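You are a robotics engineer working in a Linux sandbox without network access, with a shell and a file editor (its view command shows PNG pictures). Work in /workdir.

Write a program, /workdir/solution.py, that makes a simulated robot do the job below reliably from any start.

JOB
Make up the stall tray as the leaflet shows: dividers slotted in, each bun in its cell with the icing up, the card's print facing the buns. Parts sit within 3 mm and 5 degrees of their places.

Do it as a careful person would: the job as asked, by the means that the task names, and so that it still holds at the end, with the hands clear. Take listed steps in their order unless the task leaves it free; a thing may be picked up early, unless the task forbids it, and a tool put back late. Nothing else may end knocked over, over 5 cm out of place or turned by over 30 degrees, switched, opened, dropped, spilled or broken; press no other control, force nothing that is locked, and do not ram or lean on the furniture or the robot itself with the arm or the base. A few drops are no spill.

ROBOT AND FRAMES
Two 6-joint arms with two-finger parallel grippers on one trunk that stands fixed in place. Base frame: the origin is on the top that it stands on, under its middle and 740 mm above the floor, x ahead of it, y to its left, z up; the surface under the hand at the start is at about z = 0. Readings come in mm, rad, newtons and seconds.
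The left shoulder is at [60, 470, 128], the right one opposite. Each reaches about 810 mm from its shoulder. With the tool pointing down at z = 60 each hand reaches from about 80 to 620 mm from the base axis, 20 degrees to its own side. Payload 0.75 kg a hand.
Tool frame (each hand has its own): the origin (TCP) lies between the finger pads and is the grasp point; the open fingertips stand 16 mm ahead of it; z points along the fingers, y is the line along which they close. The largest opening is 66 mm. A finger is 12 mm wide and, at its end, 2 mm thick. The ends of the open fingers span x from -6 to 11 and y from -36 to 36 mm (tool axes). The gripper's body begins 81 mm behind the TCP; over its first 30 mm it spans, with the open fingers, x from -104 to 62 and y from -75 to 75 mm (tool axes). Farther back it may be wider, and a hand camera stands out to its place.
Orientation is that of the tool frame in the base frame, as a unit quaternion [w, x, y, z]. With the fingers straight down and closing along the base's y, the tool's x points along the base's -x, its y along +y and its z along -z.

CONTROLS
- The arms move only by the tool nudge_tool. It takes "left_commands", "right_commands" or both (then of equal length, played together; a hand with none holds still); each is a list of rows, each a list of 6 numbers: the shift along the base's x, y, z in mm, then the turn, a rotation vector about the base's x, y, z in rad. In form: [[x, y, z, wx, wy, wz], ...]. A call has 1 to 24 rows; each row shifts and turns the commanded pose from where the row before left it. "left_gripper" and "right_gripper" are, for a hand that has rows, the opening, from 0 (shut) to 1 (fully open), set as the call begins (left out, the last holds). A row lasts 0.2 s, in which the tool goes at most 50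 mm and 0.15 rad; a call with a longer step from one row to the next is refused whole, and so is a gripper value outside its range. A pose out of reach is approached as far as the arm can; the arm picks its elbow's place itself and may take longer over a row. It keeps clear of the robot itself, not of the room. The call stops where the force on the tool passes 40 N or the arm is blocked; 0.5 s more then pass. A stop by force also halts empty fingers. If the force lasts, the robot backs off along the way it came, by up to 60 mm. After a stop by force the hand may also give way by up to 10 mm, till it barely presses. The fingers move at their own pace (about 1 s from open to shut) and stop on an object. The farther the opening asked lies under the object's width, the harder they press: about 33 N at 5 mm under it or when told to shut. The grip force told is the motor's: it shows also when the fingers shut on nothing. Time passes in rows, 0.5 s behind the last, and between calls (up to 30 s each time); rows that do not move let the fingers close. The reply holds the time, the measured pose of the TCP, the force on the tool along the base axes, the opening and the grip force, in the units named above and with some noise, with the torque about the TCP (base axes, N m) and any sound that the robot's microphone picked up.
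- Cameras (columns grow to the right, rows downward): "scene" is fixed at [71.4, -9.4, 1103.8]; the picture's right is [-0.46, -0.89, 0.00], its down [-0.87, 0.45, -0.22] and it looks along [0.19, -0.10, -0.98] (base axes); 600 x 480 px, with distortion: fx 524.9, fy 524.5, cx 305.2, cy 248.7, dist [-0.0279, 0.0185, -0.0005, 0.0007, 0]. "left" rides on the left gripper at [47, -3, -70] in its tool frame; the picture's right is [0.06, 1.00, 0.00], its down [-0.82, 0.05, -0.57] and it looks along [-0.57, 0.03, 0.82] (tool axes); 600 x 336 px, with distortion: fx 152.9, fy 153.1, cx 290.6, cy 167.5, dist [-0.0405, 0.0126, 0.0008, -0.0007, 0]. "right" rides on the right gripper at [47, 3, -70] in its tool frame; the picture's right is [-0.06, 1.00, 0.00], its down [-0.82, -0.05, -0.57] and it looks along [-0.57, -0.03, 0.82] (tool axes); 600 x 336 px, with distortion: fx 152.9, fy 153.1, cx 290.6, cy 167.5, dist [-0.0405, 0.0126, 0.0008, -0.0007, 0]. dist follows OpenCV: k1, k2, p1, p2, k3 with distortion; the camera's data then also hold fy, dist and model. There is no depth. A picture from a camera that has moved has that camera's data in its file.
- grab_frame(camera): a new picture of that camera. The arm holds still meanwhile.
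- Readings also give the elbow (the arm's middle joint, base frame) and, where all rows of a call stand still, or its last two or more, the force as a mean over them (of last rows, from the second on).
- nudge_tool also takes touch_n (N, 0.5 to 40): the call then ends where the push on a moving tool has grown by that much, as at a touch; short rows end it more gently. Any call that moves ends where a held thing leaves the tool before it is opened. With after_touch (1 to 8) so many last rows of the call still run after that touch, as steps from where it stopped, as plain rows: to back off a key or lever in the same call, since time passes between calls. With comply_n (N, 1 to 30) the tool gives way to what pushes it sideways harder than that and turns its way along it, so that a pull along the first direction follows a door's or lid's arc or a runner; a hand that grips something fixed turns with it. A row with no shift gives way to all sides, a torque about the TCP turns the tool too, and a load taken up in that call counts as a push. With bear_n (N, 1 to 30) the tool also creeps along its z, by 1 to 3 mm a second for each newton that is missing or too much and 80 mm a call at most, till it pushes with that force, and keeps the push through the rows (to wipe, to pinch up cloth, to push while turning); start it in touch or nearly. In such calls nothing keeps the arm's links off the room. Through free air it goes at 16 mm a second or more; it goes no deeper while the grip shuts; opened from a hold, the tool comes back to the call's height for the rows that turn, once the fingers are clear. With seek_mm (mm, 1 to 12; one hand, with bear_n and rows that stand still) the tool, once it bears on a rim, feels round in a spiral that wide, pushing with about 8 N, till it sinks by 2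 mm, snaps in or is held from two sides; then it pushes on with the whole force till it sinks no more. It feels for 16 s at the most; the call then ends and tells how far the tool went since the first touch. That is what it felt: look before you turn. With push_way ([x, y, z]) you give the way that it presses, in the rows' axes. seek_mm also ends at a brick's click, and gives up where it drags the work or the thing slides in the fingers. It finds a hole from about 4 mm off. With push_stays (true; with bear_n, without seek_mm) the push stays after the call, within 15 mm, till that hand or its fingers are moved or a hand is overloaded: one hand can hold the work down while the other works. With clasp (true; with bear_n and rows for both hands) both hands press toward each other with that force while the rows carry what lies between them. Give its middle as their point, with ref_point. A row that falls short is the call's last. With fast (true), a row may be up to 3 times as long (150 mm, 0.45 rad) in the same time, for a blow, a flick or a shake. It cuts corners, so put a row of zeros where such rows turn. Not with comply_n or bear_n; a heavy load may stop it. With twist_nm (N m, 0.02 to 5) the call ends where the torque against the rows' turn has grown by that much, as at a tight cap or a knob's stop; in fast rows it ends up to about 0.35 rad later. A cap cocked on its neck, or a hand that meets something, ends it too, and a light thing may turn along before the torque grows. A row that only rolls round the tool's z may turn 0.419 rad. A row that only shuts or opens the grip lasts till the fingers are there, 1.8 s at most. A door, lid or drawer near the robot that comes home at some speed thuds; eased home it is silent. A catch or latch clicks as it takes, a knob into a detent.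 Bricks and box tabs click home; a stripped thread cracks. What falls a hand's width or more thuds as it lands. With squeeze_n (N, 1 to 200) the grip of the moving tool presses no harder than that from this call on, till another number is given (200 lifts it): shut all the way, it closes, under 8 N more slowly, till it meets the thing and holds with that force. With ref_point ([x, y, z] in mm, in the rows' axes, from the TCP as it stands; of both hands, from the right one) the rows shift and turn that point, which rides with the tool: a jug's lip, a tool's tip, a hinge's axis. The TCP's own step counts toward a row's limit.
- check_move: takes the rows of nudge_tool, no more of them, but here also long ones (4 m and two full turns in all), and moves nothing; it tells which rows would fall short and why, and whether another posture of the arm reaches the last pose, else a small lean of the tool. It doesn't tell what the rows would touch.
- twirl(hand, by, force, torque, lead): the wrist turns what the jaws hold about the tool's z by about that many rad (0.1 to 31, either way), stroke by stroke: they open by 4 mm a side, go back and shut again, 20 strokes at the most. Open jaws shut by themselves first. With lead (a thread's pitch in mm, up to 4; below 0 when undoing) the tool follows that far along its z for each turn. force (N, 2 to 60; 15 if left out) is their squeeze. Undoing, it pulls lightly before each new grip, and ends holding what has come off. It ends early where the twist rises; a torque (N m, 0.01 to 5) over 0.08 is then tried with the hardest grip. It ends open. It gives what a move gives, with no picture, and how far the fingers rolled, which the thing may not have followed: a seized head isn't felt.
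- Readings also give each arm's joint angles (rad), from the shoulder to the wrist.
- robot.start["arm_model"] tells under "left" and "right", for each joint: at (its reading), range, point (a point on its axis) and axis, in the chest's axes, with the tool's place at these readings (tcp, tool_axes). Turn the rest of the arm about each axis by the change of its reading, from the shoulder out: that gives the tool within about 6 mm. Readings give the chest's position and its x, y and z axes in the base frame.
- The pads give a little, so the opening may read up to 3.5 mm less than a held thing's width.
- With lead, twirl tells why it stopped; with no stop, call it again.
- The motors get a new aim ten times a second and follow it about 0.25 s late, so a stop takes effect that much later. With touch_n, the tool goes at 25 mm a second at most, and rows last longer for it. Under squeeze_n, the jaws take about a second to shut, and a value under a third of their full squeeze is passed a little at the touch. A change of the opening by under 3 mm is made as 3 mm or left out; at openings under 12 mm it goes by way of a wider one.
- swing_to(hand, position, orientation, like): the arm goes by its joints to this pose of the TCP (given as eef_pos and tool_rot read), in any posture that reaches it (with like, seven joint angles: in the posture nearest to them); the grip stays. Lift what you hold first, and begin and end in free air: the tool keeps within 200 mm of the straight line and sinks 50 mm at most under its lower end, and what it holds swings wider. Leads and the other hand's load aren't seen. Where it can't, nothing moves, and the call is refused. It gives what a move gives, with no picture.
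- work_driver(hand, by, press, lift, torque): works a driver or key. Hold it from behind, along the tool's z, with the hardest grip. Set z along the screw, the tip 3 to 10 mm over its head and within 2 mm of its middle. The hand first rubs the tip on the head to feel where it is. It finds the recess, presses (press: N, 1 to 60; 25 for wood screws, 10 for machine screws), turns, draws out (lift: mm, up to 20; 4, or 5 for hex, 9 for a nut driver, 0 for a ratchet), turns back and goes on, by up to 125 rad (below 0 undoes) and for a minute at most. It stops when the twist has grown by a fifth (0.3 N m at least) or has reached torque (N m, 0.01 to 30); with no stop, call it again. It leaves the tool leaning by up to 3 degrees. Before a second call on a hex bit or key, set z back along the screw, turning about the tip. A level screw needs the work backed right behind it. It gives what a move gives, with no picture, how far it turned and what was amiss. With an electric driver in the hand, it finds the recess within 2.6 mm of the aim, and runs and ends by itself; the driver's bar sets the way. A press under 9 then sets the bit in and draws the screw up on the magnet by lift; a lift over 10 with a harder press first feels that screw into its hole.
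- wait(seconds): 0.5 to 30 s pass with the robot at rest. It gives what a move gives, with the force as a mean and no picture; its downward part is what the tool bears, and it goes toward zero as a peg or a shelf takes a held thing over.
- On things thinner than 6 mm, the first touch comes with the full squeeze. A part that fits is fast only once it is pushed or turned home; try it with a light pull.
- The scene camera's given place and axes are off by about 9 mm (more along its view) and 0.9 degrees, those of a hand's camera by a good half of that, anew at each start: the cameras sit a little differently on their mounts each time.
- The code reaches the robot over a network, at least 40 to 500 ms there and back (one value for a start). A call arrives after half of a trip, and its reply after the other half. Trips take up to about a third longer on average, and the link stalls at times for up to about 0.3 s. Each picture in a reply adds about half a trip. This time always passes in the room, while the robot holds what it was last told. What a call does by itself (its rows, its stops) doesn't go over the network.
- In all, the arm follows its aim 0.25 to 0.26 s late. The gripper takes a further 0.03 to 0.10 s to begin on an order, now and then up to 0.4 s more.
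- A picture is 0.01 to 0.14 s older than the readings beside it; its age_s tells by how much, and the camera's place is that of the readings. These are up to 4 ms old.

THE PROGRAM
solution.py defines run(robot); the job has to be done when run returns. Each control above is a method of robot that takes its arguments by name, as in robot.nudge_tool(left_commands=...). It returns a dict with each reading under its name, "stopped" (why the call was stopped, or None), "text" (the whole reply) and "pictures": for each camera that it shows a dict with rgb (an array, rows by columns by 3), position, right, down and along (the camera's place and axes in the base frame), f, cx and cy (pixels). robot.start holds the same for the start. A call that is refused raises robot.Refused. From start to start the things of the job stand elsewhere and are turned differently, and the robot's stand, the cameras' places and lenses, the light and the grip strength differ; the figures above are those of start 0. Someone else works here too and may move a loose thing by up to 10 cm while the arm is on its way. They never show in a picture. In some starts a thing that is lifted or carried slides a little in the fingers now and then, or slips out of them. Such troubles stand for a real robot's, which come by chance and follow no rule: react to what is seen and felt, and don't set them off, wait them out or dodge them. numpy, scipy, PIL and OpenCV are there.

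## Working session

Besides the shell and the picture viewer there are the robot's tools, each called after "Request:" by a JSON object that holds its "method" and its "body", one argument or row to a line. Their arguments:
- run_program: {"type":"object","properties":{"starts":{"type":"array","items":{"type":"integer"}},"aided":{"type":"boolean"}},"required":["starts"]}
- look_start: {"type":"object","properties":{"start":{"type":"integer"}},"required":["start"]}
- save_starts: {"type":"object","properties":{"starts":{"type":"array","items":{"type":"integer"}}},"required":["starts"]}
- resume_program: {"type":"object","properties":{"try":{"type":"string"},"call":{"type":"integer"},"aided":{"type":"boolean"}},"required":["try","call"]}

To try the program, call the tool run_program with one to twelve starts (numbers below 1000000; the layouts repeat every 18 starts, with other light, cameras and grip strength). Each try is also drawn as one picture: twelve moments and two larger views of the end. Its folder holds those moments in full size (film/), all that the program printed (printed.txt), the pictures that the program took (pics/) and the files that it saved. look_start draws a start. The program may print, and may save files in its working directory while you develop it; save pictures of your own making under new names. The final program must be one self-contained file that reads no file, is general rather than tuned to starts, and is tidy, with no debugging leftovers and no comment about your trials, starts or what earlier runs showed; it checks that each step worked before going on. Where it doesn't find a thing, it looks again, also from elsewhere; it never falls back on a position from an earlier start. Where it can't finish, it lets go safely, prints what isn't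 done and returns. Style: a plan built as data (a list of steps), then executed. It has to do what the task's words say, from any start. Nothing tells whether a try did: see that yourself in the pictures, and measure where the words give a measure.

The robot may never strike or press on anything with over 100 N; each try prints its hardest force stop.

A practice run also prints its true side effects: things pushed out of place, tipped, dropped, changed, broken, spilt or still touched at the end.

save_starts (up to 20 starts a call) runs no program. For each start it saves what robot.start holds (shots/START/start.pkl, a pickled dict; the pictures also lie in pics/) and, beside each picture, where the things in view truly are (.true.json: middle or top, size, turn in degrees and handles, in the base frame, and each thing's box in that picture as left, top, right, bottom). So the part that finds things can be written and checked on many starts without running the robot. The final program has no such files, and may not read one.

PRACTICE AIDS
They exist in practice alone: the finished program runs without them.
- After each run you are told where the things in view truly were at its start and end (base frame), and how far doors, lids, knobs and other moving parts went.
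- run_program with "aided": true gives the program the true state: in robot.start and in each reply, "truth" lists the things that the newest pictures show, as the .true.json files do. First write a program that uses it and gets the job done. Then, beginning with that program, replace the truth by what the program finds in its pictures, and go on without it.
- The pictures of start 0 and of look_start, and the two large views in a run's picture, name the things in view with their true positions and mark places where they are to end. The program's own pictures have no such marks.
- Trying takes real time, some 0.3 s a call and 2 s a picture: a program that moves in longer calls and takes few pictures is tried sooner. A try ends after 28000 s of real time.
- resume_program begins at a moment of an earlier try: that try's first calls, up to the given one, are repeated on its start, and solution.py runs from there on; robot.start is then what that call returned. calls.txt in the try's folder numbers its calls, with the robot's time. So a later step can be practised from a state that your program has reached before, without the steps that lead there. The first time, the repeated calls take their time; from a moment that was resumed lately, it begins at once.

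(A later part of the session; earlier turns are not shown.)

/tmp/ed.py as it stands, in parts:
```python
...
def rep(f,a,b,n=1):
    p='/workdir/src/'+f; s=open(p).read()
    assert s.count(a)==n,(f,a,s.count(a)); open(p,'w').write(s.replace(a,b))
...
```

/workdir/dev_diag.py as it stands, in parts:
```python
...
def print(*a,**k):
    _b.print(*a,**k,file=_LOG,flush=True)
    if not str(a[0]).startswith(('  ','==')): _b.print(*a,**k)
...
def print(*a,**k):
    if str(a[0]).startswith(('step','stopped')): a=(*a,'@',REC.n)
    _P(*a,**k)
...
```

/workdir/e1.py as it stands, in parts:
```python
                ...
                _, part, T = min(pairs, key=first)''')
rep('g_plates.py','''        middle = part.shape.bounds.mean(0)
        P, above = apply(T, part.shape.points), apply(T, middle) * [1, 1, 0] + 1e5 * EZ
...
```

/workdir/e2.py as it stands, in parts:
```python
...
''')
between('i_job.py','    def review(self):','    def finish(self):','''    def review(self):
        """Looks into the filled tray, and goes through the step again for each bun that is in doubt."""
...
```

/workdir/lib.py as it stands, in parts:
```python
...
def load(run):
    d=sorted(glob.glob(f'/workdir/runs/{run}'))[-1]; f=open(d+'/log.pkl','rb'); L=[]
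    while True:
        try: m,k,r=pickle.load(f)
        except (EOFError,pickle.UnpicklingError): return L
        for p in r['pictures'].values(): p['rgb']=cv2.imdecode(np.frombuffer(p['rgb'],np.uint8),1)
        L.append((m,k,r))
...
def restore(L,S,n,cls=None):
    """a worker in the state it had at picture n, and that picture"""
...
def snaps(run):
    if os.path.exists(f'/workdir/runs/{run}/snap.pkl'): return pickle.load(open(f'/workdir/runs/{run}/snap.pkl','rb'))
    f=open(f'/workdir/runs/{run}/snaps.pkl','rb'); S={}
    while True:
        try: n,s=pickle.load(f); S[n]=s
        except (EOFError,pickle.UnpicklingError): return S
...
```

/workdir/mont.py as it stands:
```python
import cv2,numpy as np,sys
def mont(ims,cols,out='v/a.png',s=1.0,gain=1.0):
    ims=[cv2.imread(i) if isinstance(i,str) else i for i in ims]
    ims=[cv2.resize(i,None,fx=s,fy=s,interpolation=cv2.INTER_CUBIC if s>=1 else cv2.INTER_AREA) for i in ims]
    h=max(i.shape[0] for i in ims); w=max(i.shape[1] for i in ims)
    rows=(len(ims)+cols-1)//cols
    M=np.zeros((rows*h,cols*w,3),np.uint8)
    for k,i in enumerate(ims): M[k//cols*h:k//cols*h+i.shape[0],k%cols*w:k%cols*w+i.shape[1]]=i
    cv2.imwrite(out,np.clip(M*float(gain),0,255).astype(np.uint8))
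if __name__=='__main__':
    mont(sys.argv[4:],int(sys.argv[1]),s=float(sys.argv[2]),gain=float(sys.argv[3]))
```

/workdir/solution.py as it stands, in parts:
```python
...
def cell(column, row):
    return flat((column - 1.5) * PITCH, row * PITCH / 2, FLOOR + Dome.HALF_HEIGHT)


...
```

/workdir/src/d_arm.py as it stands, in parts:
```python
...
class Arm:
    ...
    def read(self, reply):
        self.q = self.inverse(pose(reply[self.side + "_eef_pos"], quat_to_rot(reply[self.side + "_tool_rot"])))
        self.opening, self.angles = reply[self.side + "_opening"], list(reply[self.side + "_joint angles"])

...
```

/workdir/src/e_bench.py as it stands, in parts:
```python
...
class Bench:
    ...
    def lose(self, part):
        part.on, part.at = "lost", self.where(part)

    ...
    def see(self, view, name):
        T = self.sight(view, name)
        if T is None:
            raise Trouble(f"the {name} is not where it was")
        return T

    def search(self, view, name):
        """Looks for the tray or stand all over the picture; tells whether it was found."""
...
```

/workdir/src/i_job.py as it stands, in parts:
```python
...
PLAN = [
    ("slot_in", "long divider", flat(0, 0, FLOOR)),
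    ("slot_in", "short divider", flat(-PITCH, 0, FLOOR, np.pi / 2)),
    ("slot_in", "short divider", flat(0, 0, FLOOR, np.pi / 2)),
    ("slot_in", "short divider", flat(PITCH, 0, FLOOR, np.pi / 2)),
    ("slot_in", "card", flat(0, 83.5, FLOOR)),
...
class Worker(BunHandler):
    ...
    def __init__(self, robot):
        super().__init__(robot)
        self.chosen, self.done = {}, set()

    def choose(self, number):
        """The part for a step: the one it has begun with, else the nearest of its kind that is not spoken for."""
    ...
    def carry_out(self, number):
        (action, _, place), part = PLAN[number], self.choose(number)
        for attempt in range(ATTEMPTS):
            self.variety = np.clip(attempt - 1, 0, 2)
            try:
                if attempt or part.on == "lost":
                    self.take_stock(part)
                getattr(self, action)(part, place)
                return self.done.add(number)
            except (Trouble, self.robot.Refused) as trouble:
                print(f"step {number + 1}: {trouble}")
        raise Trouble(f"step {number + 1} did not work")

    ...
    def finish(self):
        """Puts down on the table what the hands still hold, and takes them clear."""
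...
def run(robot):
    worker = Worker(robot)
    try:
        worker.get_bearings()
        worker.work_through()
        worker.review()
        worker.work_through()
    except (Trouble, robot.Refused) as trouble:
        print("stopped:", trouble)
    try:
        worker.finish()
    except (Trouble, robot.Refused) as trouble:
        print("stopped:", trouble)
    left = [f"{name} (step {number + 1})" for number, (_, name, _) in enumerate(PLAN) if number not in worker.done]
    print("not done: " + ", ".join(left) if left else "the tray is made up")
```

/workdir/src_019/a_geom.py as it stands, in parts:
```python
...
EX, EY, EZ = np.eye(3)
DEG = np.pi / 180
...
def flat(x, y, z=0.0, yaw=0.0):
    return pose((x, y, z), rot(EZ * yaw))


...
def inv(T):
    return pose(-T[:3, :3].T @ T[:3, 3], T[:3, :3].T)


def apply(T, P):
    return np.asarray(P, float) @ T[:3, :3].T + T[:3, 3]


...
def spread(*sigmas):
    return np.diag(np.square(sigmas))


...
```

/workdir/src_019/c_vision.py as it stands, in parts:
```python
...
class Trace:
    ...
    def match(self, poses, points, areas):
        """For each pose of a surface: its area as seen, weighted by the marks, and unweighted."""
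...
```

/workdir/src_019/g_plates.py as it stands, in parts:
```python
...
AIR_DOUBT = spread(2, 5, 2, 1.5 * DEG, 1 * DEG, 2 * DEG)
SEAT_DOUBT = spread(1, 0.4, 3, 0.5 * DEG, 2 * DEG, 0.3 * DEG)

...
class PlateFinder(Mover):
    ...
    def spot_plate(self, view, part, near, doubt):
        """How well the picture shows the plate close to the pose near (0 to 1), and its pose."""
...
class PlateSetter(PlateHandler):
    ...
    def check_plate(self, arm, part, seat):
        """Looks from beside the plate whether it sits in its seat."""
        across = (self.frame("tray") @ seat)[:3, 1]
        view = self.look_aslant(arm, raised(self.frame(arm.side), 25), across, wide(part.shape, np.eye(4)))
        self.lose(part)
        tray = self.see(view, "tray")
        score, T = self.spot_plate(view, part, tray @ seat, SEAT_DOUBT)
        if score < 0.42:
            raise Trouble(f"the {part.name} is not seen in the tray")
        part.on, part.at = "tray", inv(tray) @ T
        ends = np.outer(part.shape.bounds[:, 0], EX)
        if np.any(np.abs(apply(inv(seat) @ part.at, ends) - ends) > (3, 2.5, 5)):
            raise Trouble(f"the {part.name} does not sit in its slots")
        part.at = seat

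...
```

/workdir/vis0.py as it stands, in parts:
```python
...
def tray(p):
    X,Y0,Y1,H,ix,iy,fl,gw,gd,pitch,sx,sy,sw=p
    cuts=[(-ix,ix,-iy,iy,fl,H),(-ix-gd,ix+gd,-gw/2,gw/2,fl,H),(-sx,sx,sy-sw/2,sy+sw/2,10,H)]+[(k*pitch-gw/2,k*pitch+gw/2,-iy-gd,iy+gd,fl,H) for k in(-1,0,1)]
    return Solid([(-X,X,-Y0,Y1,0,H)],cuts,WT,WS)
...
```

```bash
cd /workdir && cat > t84.py <<'E'
from lib import *
import re
out=[]
for d in sorted(glob.glob('runs/019*')+glob.glob('runs/02[23]*')+['runs/018_start28'])[int(sys.argv[1])::2]:
    run=d[5:]; S=snaps(run); txt=open(d+'/diag.txt').read()
    ns=[int(m[1]) for m in re.finditer(r'seen .*\n\s+(\d+) spot (long divider|short divider|card) lost',txt)]
    f=open(d+'/log.pkl','rb'); L={}; n=-1
    while n<max(ns):
        m,k,r=pickle.load(f); n+=1
        if n==0 or n in ns:
            for p in r['pictures'].values(): p['rgb']=cv2.imdecode(np.frombuffer(p['rgb'],np.uint8),1)
            L[n]=(m,k,r)
    for n in ns:
        prev=S[max(k for k in S if k<n)]; i=[j for j,p in enumerate(prev['parts']) if p[1] in('left','right')]
        if not i: continue
        b,v=restore(L,S,n); part=b.parts[i[0]]; seat=part.at; b.lose(part); tray=b.see(v,'tray'); row=[]
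        for lean in (0.5,1.2,2.5):
            score,T=b.spot_plate(v,part,tray@seat,spread(1,0.4,3,lean*DEG,2*DEG,0.3*DEG))
            ends=np.outer(part.shape.bounds[:,0],EX); e=apply(inv(seat)@inv(tray)@T,ends)-ends
            row.append([score,*[c[np.abs(c).argmax()] for c in e.T]])
        out.append((run,n,part.name,np.array(row)))
pickle.dump(out,open(f'o84_{sys.argv[1]}.pkl','wb'))
E
python3 t84.py 0 & python3 t84.py 1; wait; python3 - <<'E'
import pickle,numpy as np
np.set_printoptions(precision=2,suppress=True,linewidth=190)
O=sum((pickle.load(open(f'/workdir/o84_{i}.pkl','rb')) for i in (0,1)),[])
bad=[o for o in O if o[0]=='018_start28' and o[1]==127]; print(bad); O=[o for o in O if not(o[0]=='018_start28' and o[1]==127)]
for k in ('long','short','card'):
    A=np.array([o[3] for o in O if k in o[2]]); print(k,len(A))
    for j in range(3): print('  mean',A[:,j].mean(0),'std',A[:,j].std(0),'min',A[:,j].min(0),'max',A[:,j].max(0))
E
```

```text
[('018_start28', 127, 'short divider', array([[ 0.73,  5.42,  2.54, 16.55],
       [ 0.84,  8.35,  1.48, 19.71],
       [ 0.85,  8.41,  1.45, 19.8 ]]))]
long 29
  mean [ 0.69 -0.35 -0.01  1.58] std [0.12 0.49 0.4  1.84] min [ 0.5  -1.08 -0.79 -2.2 ] max [0.86 0.5  0.91 4.49]
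  mean [ 0.71 -0.28 -0.02  1.55] std [0.13 0.5  0.32 1.78] min [ 0.49 -1.14 -0.65 -1.72] max [0.85 0.71 0.6  4.64]
  mean [ 0.7  -0.3  -0.08  1.58] std [0.12 0.52 0.35 2.03] min [ 0.49 -1.12 -0.79 -2.22] max [0.85 1.06 0.49 5.57]
short 87
  mean [ 0.68  0.15 -0.02  0.78] std [0.08 0.57 0.25 1.14] min [ 0.6  -1.49 -0.52 -2.56] max [0.87 1.37 0.48 2.92]
  mean [ 0.68  0.19 -0.02  0.92] std [0.08 0.58 0.24 1.21] min [ 0.6  -1.49 -0.56 -2.06] max [0.87 1.34 0.43 3.15]
  mean [ 0.68  0.15 -0.01  1.12] std [0.07 0.54 0.25 1.29] min [ 0.6  -1.46 -0.56 -1.71] max [0.87 1.14 0.53 3.4 ]
card 31
  mean [ 0.78  0.13 -0.01  1.03] std [0.05 0.61 0.18 1.96] min [ 0.69 -1.15 -0.44 -5.43] max [0.86 1.13 0.39 5.32]
  mean [0.78 0.16 0.   1.53] std [0.05 0.61 0.12 1.21] min [ 0.68 -1.23 -0.2  -1.33] max [0.86 1.08 0.23 4.32]
  mean [0.78 0.16 0.01 1.77] std [0.05 0.61 0.1  1.08] min [ 0.69 -1.37 -0.16 -0.45] max [0.85 1.05 0.19 4.47]
```

```bash
cd /workdir && cat > t85.py <<'E'
"""bun errors at the end, with the tray's frame fitted to all rounded truths"""
from lib import *
import re
E=[]
for d in sorted(glob.glob('runs/019*')+glob.glob('runs/023*')):
    f=open(d+'/log.pkl','rb')
    while True:
        try: m,k,r=pickle.load(f)
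        except EOFError: break
    t=r['truth']; t=t.get('things',t) if isinstance(t,dict) else t
    tr=[x for x in t if 'tray' in x['name']][0]; T=flat(*tr['centre'][:2],0,tr['yaw']*DEG)@flat(0,-8)
    rel=lambda name,m:min((apply(inv(T),x['centre'])[:2] for x in t if name in x['name'] and 'stand' not in x['name']),key=lambda p:np.linalg.norm(p-m))
    A,b=[[1/.3,0,0],[0,1/.3,0],[0,0,1/(.3*DEG)]],[0,0,0]
    for _,name,place in PLAN[:5]:
        m=place[:2,3]; e=rel(name,m)-m; s=.55 if name!='card' else .8
        A+=[[1/s,0,-m[1]/s],[0,1/s,m[0]/s]]; b+=list(e/s)
    x=np.linalg.lstsq(np.array(A),np.array(b),rcond=None)[0]; T=T@flat(x[0],x[1],0,x[2])
    est={}
    for l in open(d+'/diag.txt'):
        if l.startswith('== step'): st=int(l.split()[2])
        m=re.search(r' check \[(.*?)\]',l)
        if m: est[st]=np.array(m[1].split(),float)[:2]
    for i,(_,name,place) in enumerate(PLAN[5:]):
        m=place[:2,3]; E.append((*(rel(name,m)-m),*est[i+6],i))
E=np.array(E); n=np.hypot(E[:,0],E[:,1]); print(len(E),'true: mean',E[:,:2].mean(0),'std',E[:,:2].std(0),'largest',np.sort(n)[-10:])
print('est std',E[:,2:4].std(0),'true-est std',(E[:,:2]-E[:,2:4]).std(0),'largest',np.sort(np.hypot(*(E[:,:2]-E[:,2:4]).T))[-6:])
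print(E[np.argsort(n)[-8:]])
E
python3 t85.py
```

```text
160 true: mean [ 0.   -0.08] std [0.71 0.76] largest [1.85 1.85 1.88 1.95 1.95 1.97 1.97 2.06 2.27 2.5 ]
est std [0.66 0.69] true-est std [0.6  0.55] largest [1.61 1.72 1.86 1.88 1.95 2.11]
[[ 1.47 -1.18  0.69 -1.17  2.  ]
 [-1.32 -1.43 -1.25 -0.41  2.  ]
 [-0.22 -1.94 -0.07 -0.63  3.  ]
 [ 1.65  1.07  0.44  0.68  2.  ]
 [-1.19 -1.57 -0.2  -0.31  7.  ]
 [ 0.22 -2.05 -0.06 -0.6   4.  ]
 [ 2.22  0.47  0.53  1.44  5.  ]
 [-2.35 -0.85 -0.95 -1.25  3.  ]]
```

```bash
cd /workdir && cat > t86.py <<'E'
import glob,re,numpy as np
from collections import Counter
C=Counter(); first=[]
for d in sorted(glob.glob('runs/01[4-9]*')+glob.glob('runs/02[23]*')):
    seq=[];name=''
    for l in open(d+'/diag.txt'):
        if l.startswith('== step'): name=l.split()[3]
        m=re.match(r'\s+(\d+) seen \[(.*?)\] tilt ([\d.]+) true-seen \[(.*?)\] tilt (\w+)',l)
        if m: last=(np.array(m[2].split(),float),np.array(m[4].split(),float),m[5])
        m=re.match(r'\s+(\d+) stage (\d) \[(.*?)\] -> \[(.*?)\]',l)
        if m: seq.append((int(m[2]),np.array(m[3].split(),float),int(m[1]),last))
        end='ok' if re.search(r'spot (long divider|short divider|card) lost',l) else l.split(':')[1].strip()[-26:-5] if l.startswith('step') else None
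        if end and seq:
            s=''.join(str(x[0]) for x in seq); C[name,s,end=='ok']+=1
            if s.count('1')>1 or end!='ok':
                print(d[5:],name,s,end)
                for x in seq:
                    if x[0]==1: print('      ',x[2],x[1],'true-seen',x[3][1],'tilt',x[3][2])
            else: first+=[x[1] for x in seq if x[0]==1]
            seq=[]
for k in sorted(C): print(k,C[k])
F=np.array(first); print(len(F),F.mean(0).round(1),F.std(0).round(1),np.sort(F[:,0])[:12],np.sort(F[:,3])[-12:])
E
python3 t86.py
```

```text
014_start11 short 000 ot go into its slots 
014_start16 long 0112 ok
       30 [-3.  -0.4  1.5 14.1 30.3] true-seen [-1.4  0.3 -1.1] tilt 3
       33 [-0.7 -0.   0.6 10.8 19.5] true-seen [-0.5 -0.8 -0.1] tilt 2
014_start3 long 0112 ok
       55 [-0.8  0.8  0.2 17.5 27.2] true-seen [1.2 0.3 0.7] tilt 2
       58 [-0.1 -0.1 -0.2 13.4 19.4] true-seen [0.7 0.1 0.6] tilt 1
014_start3 card 0120012 ot go into its slots 
       175 [-2.9  0.2  0.5 14.3 29.7] true-seen [-0.5 -0.5 -1.3] tilt 10
       191 [-4.3  0.9  0.9 15.2 31.1] true-seen [-0.4 -1.1 -1.4] tilt 11
014_start4 short 00112 ok
       100 [-2.6  0.1 -1.  14.9 30.6] true-seen [0.3 2.2 0.3] tilt 5
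       103 [-0.7  0.4 -0.5 16.2 21.9] true-seen [ 0.3  1.  -0.1] tilt 3
014_start6 card 0011 ipped in the fingers 
       196 [-3.8 -1.2 -1.3 15.8 30.9] true-seen [-7.7  0.3 -2.7] tilt 8
       199 [ 0.  -0.6 -0.2 17.5 27.9] true-seen [-7.2  0.8 -4.4] tilt 6
014_start6 card 000 ot go into its slots 
015_start17 long 001112 ok
       65 [-4.6 -1.5 -0.7 15.3 30. ] true-seen [-0.1 -0.   1.4] tilt 3
       68 [-2.7 -0.7  0.5  9.1 22. ] true-seen [ 1.  -0.   1.4] tilt 2
       71 [-1.8 -0.4 -0.8 13.2 21.3] true-seen [ 0.3 -0.6  1.7] tilt 1
015_start17 short 0100 ot go into its slots 
       163 [-5.4 -2.2 -2.6 17.6 36.7] true-seen [-0.3  1.3 -0. ] tilt 7
016_start35 long 0112 ok
       65 [-1.6 -0.1 -0.  14.7 28.1] true-seen [0.8 0.9 0.6] tilt 3
       68 [-0.3 -0.5  0.2 14.9 20.2] true-seen [-0.2 -0.1  0.4] tilt 1
017_start18 long 0112 ok
       69 [-2.2  0.9 -0.9 11.8 29. ] true-seen [ 0.1  1.1 -0.3] tilt 3
       72 [ 0.5  0.5  0.3  8.4 21.5] true-seen [0.6 0.4 0.1] tilt 3
017_start20 short 0112 ok
       284 [-2.1 -0.3 -0.8 16.3 30.9] true-seen [ 0.4 -1.   0.5] tilt 6
       287 [-0.  -0.3  0.3 16.9 20.7] true-seen [ 0.  -0.8  0.2] tilt 1
017_start21 long 0112 ok
       47 [-2.3 -0.1  0.5 15.  29.4] true-seen [-0.2  0.2 -0.2] tilt 3
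       50 [-1.4 -0.5 -0.8 13.2 20.6] true-seen [-0.5  0.3 -0.9] tilt 1
017_start21 short 0112 ok
       242 [-1.8  0.6  0.4 16.  30.6] true-seen [-0.8 -0.4 -0.2] tilt 6
       245 [-0.3 -0.2  0.  17.4 20.9] true-seen [-0.4 -0.8 -0.1] tilt 1
018_start24 short 0112 ok
       112 [-5.3 -0.9 -0.5 11.9 26.6] true-seen [-0.3 -0.1 -0.2] tilt 6
       115 [-5.8  0.1  0.9 14.4 21.7] true-seen [-0.3 -0.4 -0. ] tilt 3
018_start24 card 0 ipped in the fingers 
018_start24 card 000 ot go into its slots 
018_start26 short 0112 ok
       90 [-4.8 -2.4 -2.9 15.1 30.2] true-seen [-0.3  0.2  0.4] tilt 6
       93 [-4.7  0.8 -0.  10.4 21.7] true-seen [-0.1  0.1  0. ] tilt 5
018_start28 long 0112 ok
       32 [-4.3  0.9  1.8 17.9 33.8] true-seen [0.5 0.1 0.1] tilt 3
       35 [-6.2  0.7  1.2 14.8 24.7] true-seen [ 0.5  1.3 -0.7] tilt 2
018_start28 short 011222 ok
       113 [ 0.6 -0.8 -0.5 18.  31.2] true-seen [0.6 0.2 5.4] tilt 6
       116 [ 0.9 -0.9 -1.5 15.2 25.8] true-seen [0.  0.1 2.5] tilt 2
019_start22 card 0112 ok
       138 [-3.2  0.6  0.6 14.7 30.5] true-seen [-0.3  0.1  0.1] tilt 11
       141 [ 0.   0.6  0.  15.7 19.4] true-seen [-0.4 -0.4  0.5] tilt 2
022_start41 short 0112 ok
       110 [-4.9  0.2  1.4 15.4 30.1] true-seen [ 0.  -1.3  1.3] tilt 6
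       113 [-2.3  0.3  2.2 16.5 29.7] true-seen [-0.3 -0.6 -3. ] tilt 2
022_start47 short 0112 ok
       162 [-3.9  0.5  0.3 14.4 29. ] true-seen [-0.3 -0.3  0.4] tilt 6
       165 [-0.8 -0.2 -0.9 14.4 19.1] true-seen [ 0.8 -0.9  0.3] tilt 2
023_start52 short 0112 ok
       108 [ 0.3  0.5  0.4 11.5 30. ] true-seen [0.2 3.9 0.3] tilt 6
       111 [-1.7 -0.2  0.6 16.5 20.2] true-seen [-0.1 -0.2 -0.3] tilt 2
023_start54 short 01110 not go into its slots
       60 [-3.9  0.2 -0.3 16.  31.5] true-seen [-0.6  2.6  0.3] tilt 6
       63 [-3.4  0.9  0.7 12.4 20.4] true-seen [-0.4  2.5  2.6] tilt 2
       66 [-5.2  1.6  4.1 14.2 21.2] true-seen [-0.1  2.3  3.3] tilt 1
023_start54 card 00 ipped in the fingers 
023_start55 long 0111 not go into its slots
       33 [-2.8  0.6  2.  17.  32.8] true-seen [-1.7  0.6 -0.9] tilt 3
       36 [-6.   2.4  3.6 15.3 19.5] true-seen [ 0.9 -0.1  0.6] tilt 2
       39 [-5.3  1.9 -0.1 13.4 23.6] true-seen [ 1.   1.1 -1.5] tilt 2
023_start55 short 0112 ok
       124 [-2.6 -0.6 -1.8 13.6 28.6] true-seen [ 0.4 -1.5  3.9] tilt 7
       127 [-0.8 -0.3  0.8 13.4 20.9] true-seen [-0.1 -0.2 -0.2] tilt 3
023_start57 short 0111 ot go into its slots 
       93 [-4.7 -2.  -1.9 17.2 34.2] true-seen [-1.2 -0.5  0.4] tilt 7
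       96 [-5.4 -1.7 -0.7 14.8 21.3] true-seen [ 0.7 -1.   1. ] tilt 3
       99 [-0.5 -0.5 -0.8 14.3 19. ] true-seen [-0.1 -0.1  0.4] tilt 2
023_start58 short 01112 ok
       87 [-0.3 -0.6  0.2 15.5 30.9] true-seen [-0.   2.8 -0.2] tilt 6
       90 [-0.   0.6 -0.2 13.1 21.8] true-seen [ 0.4  2.5 -0.4] tilt 3
       93 [ 1.   0.7  0.9 15.1 20. ] true-seen [-0.3  1.3 -0.6] tilt 3
('card', '0', False) 1
('card', '00', False) 1
('card', '000', False) 2
('card', '00012', True) 1
('card', '0011', False) 1
('card', '0012', True) 3
('card', '00122', True) 1
('card', '0112', True) 1
('card', '012', True) 35
('card', '0120012', False) 1
('long', '001112', True) 1
('long', '00122', True) 2
('long', '001222', True) 1
('long', '0111', False) 1
('long', '0112', True) 6
('long', '012', True) 36
('long', '0122', True) 3
('short', '000', False) 1
('short', '00112', True) 1
('short', '0012', True) 1
('short', '0100', False) 1
('short', '0111', False) 1
('short', '01110', False) 1
('short', '01112', True) 1
('short', '0112', True) 8
('short', '011222', True) 1
('short', '012', True) 122
('short', '0122', True) 1
('short', '01222', True) 1
('short', '12', True) 1
208 [-2.1 -0.1 -0.  14.7 29.7] [1.4 0.4 0.9 1.8 2.2] [-6.4 -5.8 -5.7 -4.9 -4.8 -4.7 -4.7 -4.7 -4.6 -4.3 -4.2 -4. ] [17.7 17.8 17.8 17.8 17.9 18.  18.2 18.2 18.2 18.3 18.3 18.4]
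```

```bash
cd /workdir && cat t79.py; python3 t79.py '023*' | tail -30; cat dev_dent.py | head -40; cat runs/021*/printed.txt | head -60
```

```text
import pickle,sys,glob,numpy as np
for d in sorted(sum((glob.glob('/workdir/runs/'+a) for a in sys.argv[1:]),[])):
    f=open(d+'/log.pkl','rb'); sq={'left':200,'right':200}; shut={'left':False,'right':False}; F=[];O=[]
    while True:
        try: m,k,r=pickle.load(f)
        except Exception: break
        for s in sq:
            if s+'_gripper' in k:
                shut[s]=k[s+'_gripper']==0
                if 'squeeze_n' in k: sq[s]=k['squeeze_n']
            if shut[s] and sq[s]<10 and s+'_opening' in r: F.append(r[s+'_gripper_force']); O.append(r[s+'_opening'])
    print(d[-11:],len(F),'force max %.1f mean %.1f'%(max(F),np.mean(F)),'opening min %.1f max %.1f'%(min(O),max(O)))
023_start51 95 force max 8.8 mean 5.0 opening min 46.2 max 52.2
023_start52 84 force max 9.7 mean 4.7 opening min 46.1 max 52.8
023_start54 120 force max 10.0 mean 3.9 opening min 46.2 max 52.8
023_start55 92 force max 6.9 mean 2.8 opening min 48.6 max 52.5
023_start56 107 force max 6.3 mean 2.8 opening min 49.4 max 53.0
023_start57 88 force max 7.0 mean 3.2 opening min 49.5 max 52.8
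023_start58 108 force max 10.6 mean 4.1 opening min 47.5 max 52.6
023_start59 108 force max 8.2 mean 4.4 opening min 45.4 max 51.8
023_start61 125 force max 6.7 mean 2.7 opening min 49.0 max 52.7
023_start65 103 force max 11.4 mean 4.5 opening min 46.5 max 51.8
023_start66 66 force max 7.8 mean 4.0 opening min 47.5 max 52.8
023_start67 167 force max 7.1 mean 2.9 opening min 47.9 max 52.5

def run(robot):
    w=Worker(robot); w.get_bearings(); arm=w.arms['right']
    def over(name):
        part=min((p for p in w.parts if p.name==name and p.on=='table'),key=lambda p:np.linalg.norm(p.at[:2,3]-(300,-330)))
        spot=part.at[:3,3].copy(); _,_,G,aim,there=w.best_carry(arm,part,spot,spot)
        w.travel(arm, raised(aim @ G, HOVER), FULL_OPENING)
        for height in (32, 0):
            aim = w.find_bun(w.look(arm.side), part, aim[:3, :3]); w.glide(arm, raised(aim @ G, height), STEADY if height else GENTLE)
    def rd(): return '%.1f/%.1f'%(arm.opening,REC.last['right_gripper_force'])
    over('vanilla bun'); w.look('right')
    for name,steps in (('s2',[(0,2)]),('s2.5',[(0,2.5)]),('s3',[(0,3)]),('53,s3.5',[(53,3.5),(0,3.5)]),('57,s3',[(57,3),(0,3)]),('p49.5',[(49.5,4)]),('s4',[(0,4)])):
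        o=[]
        for k in range(5):
            for op,f in steps: arm.set_opening(op,squeeze_n=f)
            a=rd(); arm.read(robot.wait(seconds=1.5)); o.append(a+'>'+rd()); arm.set_opening(64)
        print(name,*o)
    w.look('right'); print('pic',REC.n)
    for f in (8,15,200):
        arm.set_opening(0,squeeze_n=f); arm.read(robot.wait(seconds=3)); a=rd(); w.look('right'); arm.set_opening(64); robot.wait(seconds=3); w.look('right'); n=REC.n
        arm.set_opening(0,squeeze_n=3); arm.read(robot.wait(seconds=1.5)); print(f,a,'pic',n,'then',rd()); arm.set_opening(64)
    w.finish()
s2 53.8/0.9>50.2/2.9 53.1/4.9>51.5/2.2 53.8/5.9>50.6/2.4 51.5/0.1>51.2/2.1 51.5/5.7>49.6/3.4
s2.5 53.4/1.8>50.2/2.5 53.4/5.5>50.6/2.1 52.2/0.2>51.5/1.5 50.9/5.4>51.2/2.3 53.8/6.0>50.9/2.7
s3 51.2/7.2>50.6/2.1 52.8/4.9>50.9/1.9 53.1/5.9>50.9/2.6 53.4/6.2>51.5/2.3 53.4/1.7>50.6/2.6
53,s3.5 51.5/1.8>51.5/1.8 51.5/2.2>51.5/2.2 51.8/1.7>51.8/1.9 51.5/1.8>51.5/1.6 50.6/2.7>50.6/2.4
57,s3 53.4/1.7>50.6/2.5 52.8/6.3>49.9/3.3 51.2/0.4>51.2/2.0 51.5/0.1>50.6/2.0 53.4/1.6>51.5/1.8
p49.5 51.8/2.8>50.6/2.2 51.8/3.1>50.6/2.2 51.8/2.9>50.9/2.4 53.1/2.8>50.6/2.6 51.8/2.3>50.6/2.6
s4 51.5/2.0>50.6/3.1 52.8/4.6>50.6/2.5 52.8/2.4>50.2/2.2 52.5/6.5>50.9/2.7 52.2/4.5>50.6/2.3
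pic 133
8 46.7/6.2 pic 139 then 49.9/2.5
15 43.5/12.2 pic 148 then 50.2/2.7
200 35.8/18.3 pic 157 then 43.8/1.8
calls 164 robot time 283.6 real 317 cpu 16
s2 51.1/8.1>49.0/3.1 52.8/1.4>50.8/2.3 52.8/1.7>50.4/2.1 53.2/1.4>49.3/2.9 53.2/6.7>48.6/3.7
s2.5 50.4/1.0>49.7/3.5 52.5/5.9>49.3/3.4 52.8/1.1>49.3/2.9 53.5/1.8>49.7/2.9 52.8/7.0>51.4/1.7
s3 52.8/7.0>47.9/2.8 51.1/1.3>51.4/1.4 52.5/6.8>49.0/3.1 50.4/8.4>49.0/3.5 51.1/2.1>51.4/2.0
  !! call 63 stopped in row 1 (right hand): the held thing left the tool; the commanded pose is now the measured one ["right joints allow a turn about the tool's z of: [1.222, -4.712]", 'stopped in row 1 (right hand): the held thing left the tool; the commanded pose is now the measured one']
calls 64 robot time 126.8 real 153 cpu 14
Traceback (most recent call last):
  File "solution.py", line 2195, in run
    try: _run(REC)
         ~~~~^^^^^
  File "solution.py", line 2161, in run
    for op,f in steps: arm.set_opening(op,squeeze_n=f)
                       ~~~~~~~~~~~~~~~^^^^^^^^^^^^^^^^
  File "solution.py", line 804, in set_opening
    self.send([self.aim], **{self.side + "_gripper": float(np.clip(opening / FULL_OPENING, 0, 1))}, **options)
    ~~~~~~~~~^^^^^^^^^^^^^^^^^^^^^^^^^^^^^^^^^^^^^^^^^^^^^^^^^^^^^^^^^^^^^^^^^^^^^^^^^^^^^^^^^^^^^^^^^^^^^^^^^
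  File "solution.py", line 786, in send
    raise Trouble(f"the {self.side} arm was stopped: {reason}")
<run_path>.Trouble: the right arm was stopped: stopped in row 1 (right hand): the held thing left the tool; the commanded pose is now the measured one
s2 52.5/6.2>50.8/1.7 52.8/7.5>50.8/2.3 50.5/8.5>48.2/4.6 52.5/6.1>51.2/1.7 52.8/7.8>50.8/1.9
s2.5 52.1/6.5>50.8/1.7 52.5/7.1>50.8/2.4 52.1/6.2>50.8/2.0 52.5/7.4>50.8/2.4 52.8/8.6>50.8/2.1
s3 51.8/5.0>50.8/2.4 52.1/4.7>50.8/2.7 51.8/4.8>50.8/2.3 51.8/5.1>50.8/1.9 52.1/5.3>50.8/1.8
53,s3.5 47.9/10.0>48.2/4.5 47.2/7.1>47.9/4.1 50.8/2.7>50.8/1.7 50.8/2.1>50.8/2.1 47.5/2.6>47.9/4.5
57,s3 52.1/7.8>48.5/4.1 52.1/7.4>50.5/2.4 52.1/6.8>50.5/2.4 49.8/9.5>49.5/3.7 52.1/6.7>50.5/2.5
p49.5 49.5/5.1>49.8/2.8 50.8/8.3>50.2/2.3 50.2/6.5>49.8/2.1 50.5/8.3>50.2/2.0 50.8/6.7>50.5/1.9
s4 50.8/7.7>44.6/12.1 51.2/8.5>50.2/2.5 50.5/7.7>47.5/4.8 50.8/8.2>48.8/3.5 50.2/6.4>46.9/5.1
pic 133
8 46.9/4.9 pic 139 then 48.2/3.9
15 39.9/13.2 pic 148 then 43.9/5.6
200 23.4/29.8 pic 157 then 28.7/2.9
calls 164 robot time 269.5 real 304 cpu 15
s2 52.5/1.2>51.8/1.1 51.8/2.2>51.8/1.7 51.8/6.3>50.7/2.2 50.3/1.7>50.7/2.1 52.2/7.4>46.6/3.3
s2.5 52.2/1.6>49.2/3.2 52.2/1.7>47.4/11.7 52.2/2.0>48.8/4.2 50.3/7.2>48.8/4.4 52.2/1.0>52.2/1.8
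s3 48.8/9.7>49.2/3.6 50.0/12.4>48.8/3.6 49.6/10.0>49.6/3.4 52.5/1.8>48.8/4.3 52.5/3.4>51.8/1.6
  !! call 63 stopped in row 1 (right hand): the held thing left the tool; the commanded pose is now the measured one ["right joints allow a turn about the tool's z of: [2.793, -3.142]", 'stopped in row 1 (right hand): the held thing left the tool; the commanded pose is now the measured one']
  !! call 64 stopped (right hand): the held thing left the tool; the commanded pose is now the measured one ['stopped (right hand): the held thing left the tool; the commanded pose is now the measured one']
calls 64 robot time 123.0 real 148 cpu 14
Traceback (most recent call last):
  File "solution.py", line 2195, in run
    try: _run(REC)
         ~~~~^^^^^
```

```bash
cd /workdir && cp -r src src_023 && python3 - <<'E'
from ed import *
rep('g_plates.py','SEAT_DOUBT = spread(1, 0.4, 3, 0.5 * DEG, 2 * DEG, 0.3 * DEG)','SEAT_DOUBT = spread(1, 0.4, 3, 1.2 * DEG, 2 * DEG, 0.3 * DEG)')
rep('g_plates.py','> (3, 2.5, 5)):','> (3, 2.5, 5.5)):')
rep('i_job.py','''        self.chosen, self.done = {}, set()
''','''        self.chosen, self.done = {}, set()
        self.setbacks = (Trouble, robot.Refused, np.linalg.LinAlgError)
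''')
rep('i_job.py','except (Trouble, self.robot.Refused) as trouble:','except self.setbacks as trouble:')
rep('i_job.py','''    except (Trouble, robot.Refused) as trouble:
        print("stopped:", trouble)
    try:
        worker.finish()
    except (Trouble, robot.Refused) as trouble:''','''    except worker.setbacks as trouble:
        print("stopped:", trouble)
    try:
        worker.finish()
    except worker.setbacks as trouble:''')
E
head -3 src/a_geom.py; diff -r src src_023; ls runs/023_start51; tail -3 runs/023_start51/calls.txt | cut -c1-200
```

```text
import copy
import itertools

diff -r src/g_plates.py src_023/g_plates.py
19c19
< SEAT_DOUBT = spread(1, 0.4, 3, 1.2 * DEG, 2 * DEG, 0.3 * DEG)
---
> SEAT_DOUBT = spread(1, 0.4, 3, 0.5 * DEG, 2 * DEG, 0.3 * DEG)
444c444
<         if np.any(np.abs(apply(inv(seat) @ part.at, ends) - ends) > (3, 2.5, 5.5)):
---
>         if np.any(np.abs(apply(inv(seat) @ part.at, ends) - ends) > (3, 2.5, 5)):
diff -r src/i_job.py src_023/i_job.py
30d29
<         self.setbacks = (Trouble, robot.Refused, np.linalg.LinAlgError)
89c88
<             except self.setbacks as trouble:
---
>             except (Trouble, self.robot.Refused) as trouble:
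130c129
<     except worker.setbacks as trouble:
---
>     except (Trouble, robot.Refused) as trouble:
134c133
<     except worker.setbacks as trouble:
---
>     except (Trouble, robot.Refused) as trouble:
calls.txt
diag.txt
film
film.png
log.pkl
pics
printed.txt
snaps.pkl
solution.py
373 924.8 s nudge_tool
374 927.1 s nudge_tool
375 927.3 s grab_frame
```

```bash
cd /workdir && python3 - <<'E'
p='src/a_geom.py'; s=open(p).read()
doc='''"""Makes up the stall tray: slots in the dividers and the card, then sets each bun into its cell.

The steps are listed in PLAN, near the end. Things are found by fitting their shapes to the pictures, which also tells
how the arms and cameras are off. Each step is steered and checked by the hand's camera; where one did not work, the
robot gets clear, looks the table over and tries again."""

'''
open(p,'w').write(doc+s)
E
./build.sh && awk 'length>120' solution.py | wc -l; grep -n -i "truth\|debug\|trial\|start [0-9]\|open(\|TODO" solution.py; grep -n "print(" solution.py; md5sum solution.py
cat > judge.py <<'E'
"""judge.py FILE: lines 'START tray_x,y,yaw | name x y z yaw; ...' are taken from the tool's reply (true end places)"""
import re,sys,numpy as np
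from lib import PLAN,flat,apply,inv,DEG
for line in open(sys.argv[1]):
    if not line.strip(): continue
    start,rest=line.split(':',1); t=[(w[0],np.array(w[1:4],float),float(w[4])) for w in map(str.split,rest.split(';'))]
    tr=[x for x in t if x[0]=='tray'][0]; T=flat(*tr[1][:2],0,tr[2]*DEG)@flat(0,-8)
    def near(name,m): return min(((apply(inv(T),x[1]),x[2]) for x in t if x[0]==name[:2]),key=lambda p:np.linalg.norm(p[0][:2]-m))
    A,b=[[1/.3,0,0],[0,1/.3,0],[0,0,1/(.3*DEG)]],[0,0,0]
    for _,name,place in PLAN[:5]:
        m=place[:2,3]; e=near(name,m)[0][:2]-m; s=.55 if name!='card' else .8
        A+=[[1/s,0,-m[1]/s],[0,1/s,m[0]/s]]; b+=list(e/s)
    x=np.linalg.lstsq(np.array(A),np.array(b),rcond=None)[0]; T=T@flat(x[0],x[1],0,x[2]); D=[];Y=[]
    for _,name,place in PLAN:
        m=place[:3,3]+[0,0,35 if name=='card' else 11 if 'divider' in name else 0]; p,yaw=near(name,m[:2]); D.append(np.linalg.norm(p-m))
        if 'bun' not in name:
            per=360 if name=='card' else 180; Y.append(abs((yaw-tr[2]-(90 if 'short' in name else 0)+per/2)%per-per/2))
    print(start,'OK ' if max(D)<3 and max(Y)<5 else 'BAD','plates %.1f mm %.0f deg'%(max(D[:5]),max(Y)),'buns',np.round(D[5:],1))
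E
```

```text
2159 solution.py
0
1076:    def find_print(self, view):
1357:            self.find_print(view)
2112:                print(f"step {number + 1}: {trouble}")
2153:        print("stopped:", trouble)
2157:        print("stopped:", trouble)
2159:    print("not done: " + ", ".join(left) if left else "the tray is made up")
5989aa74eebab9d0be18cb071f42acf5  solution.py
```

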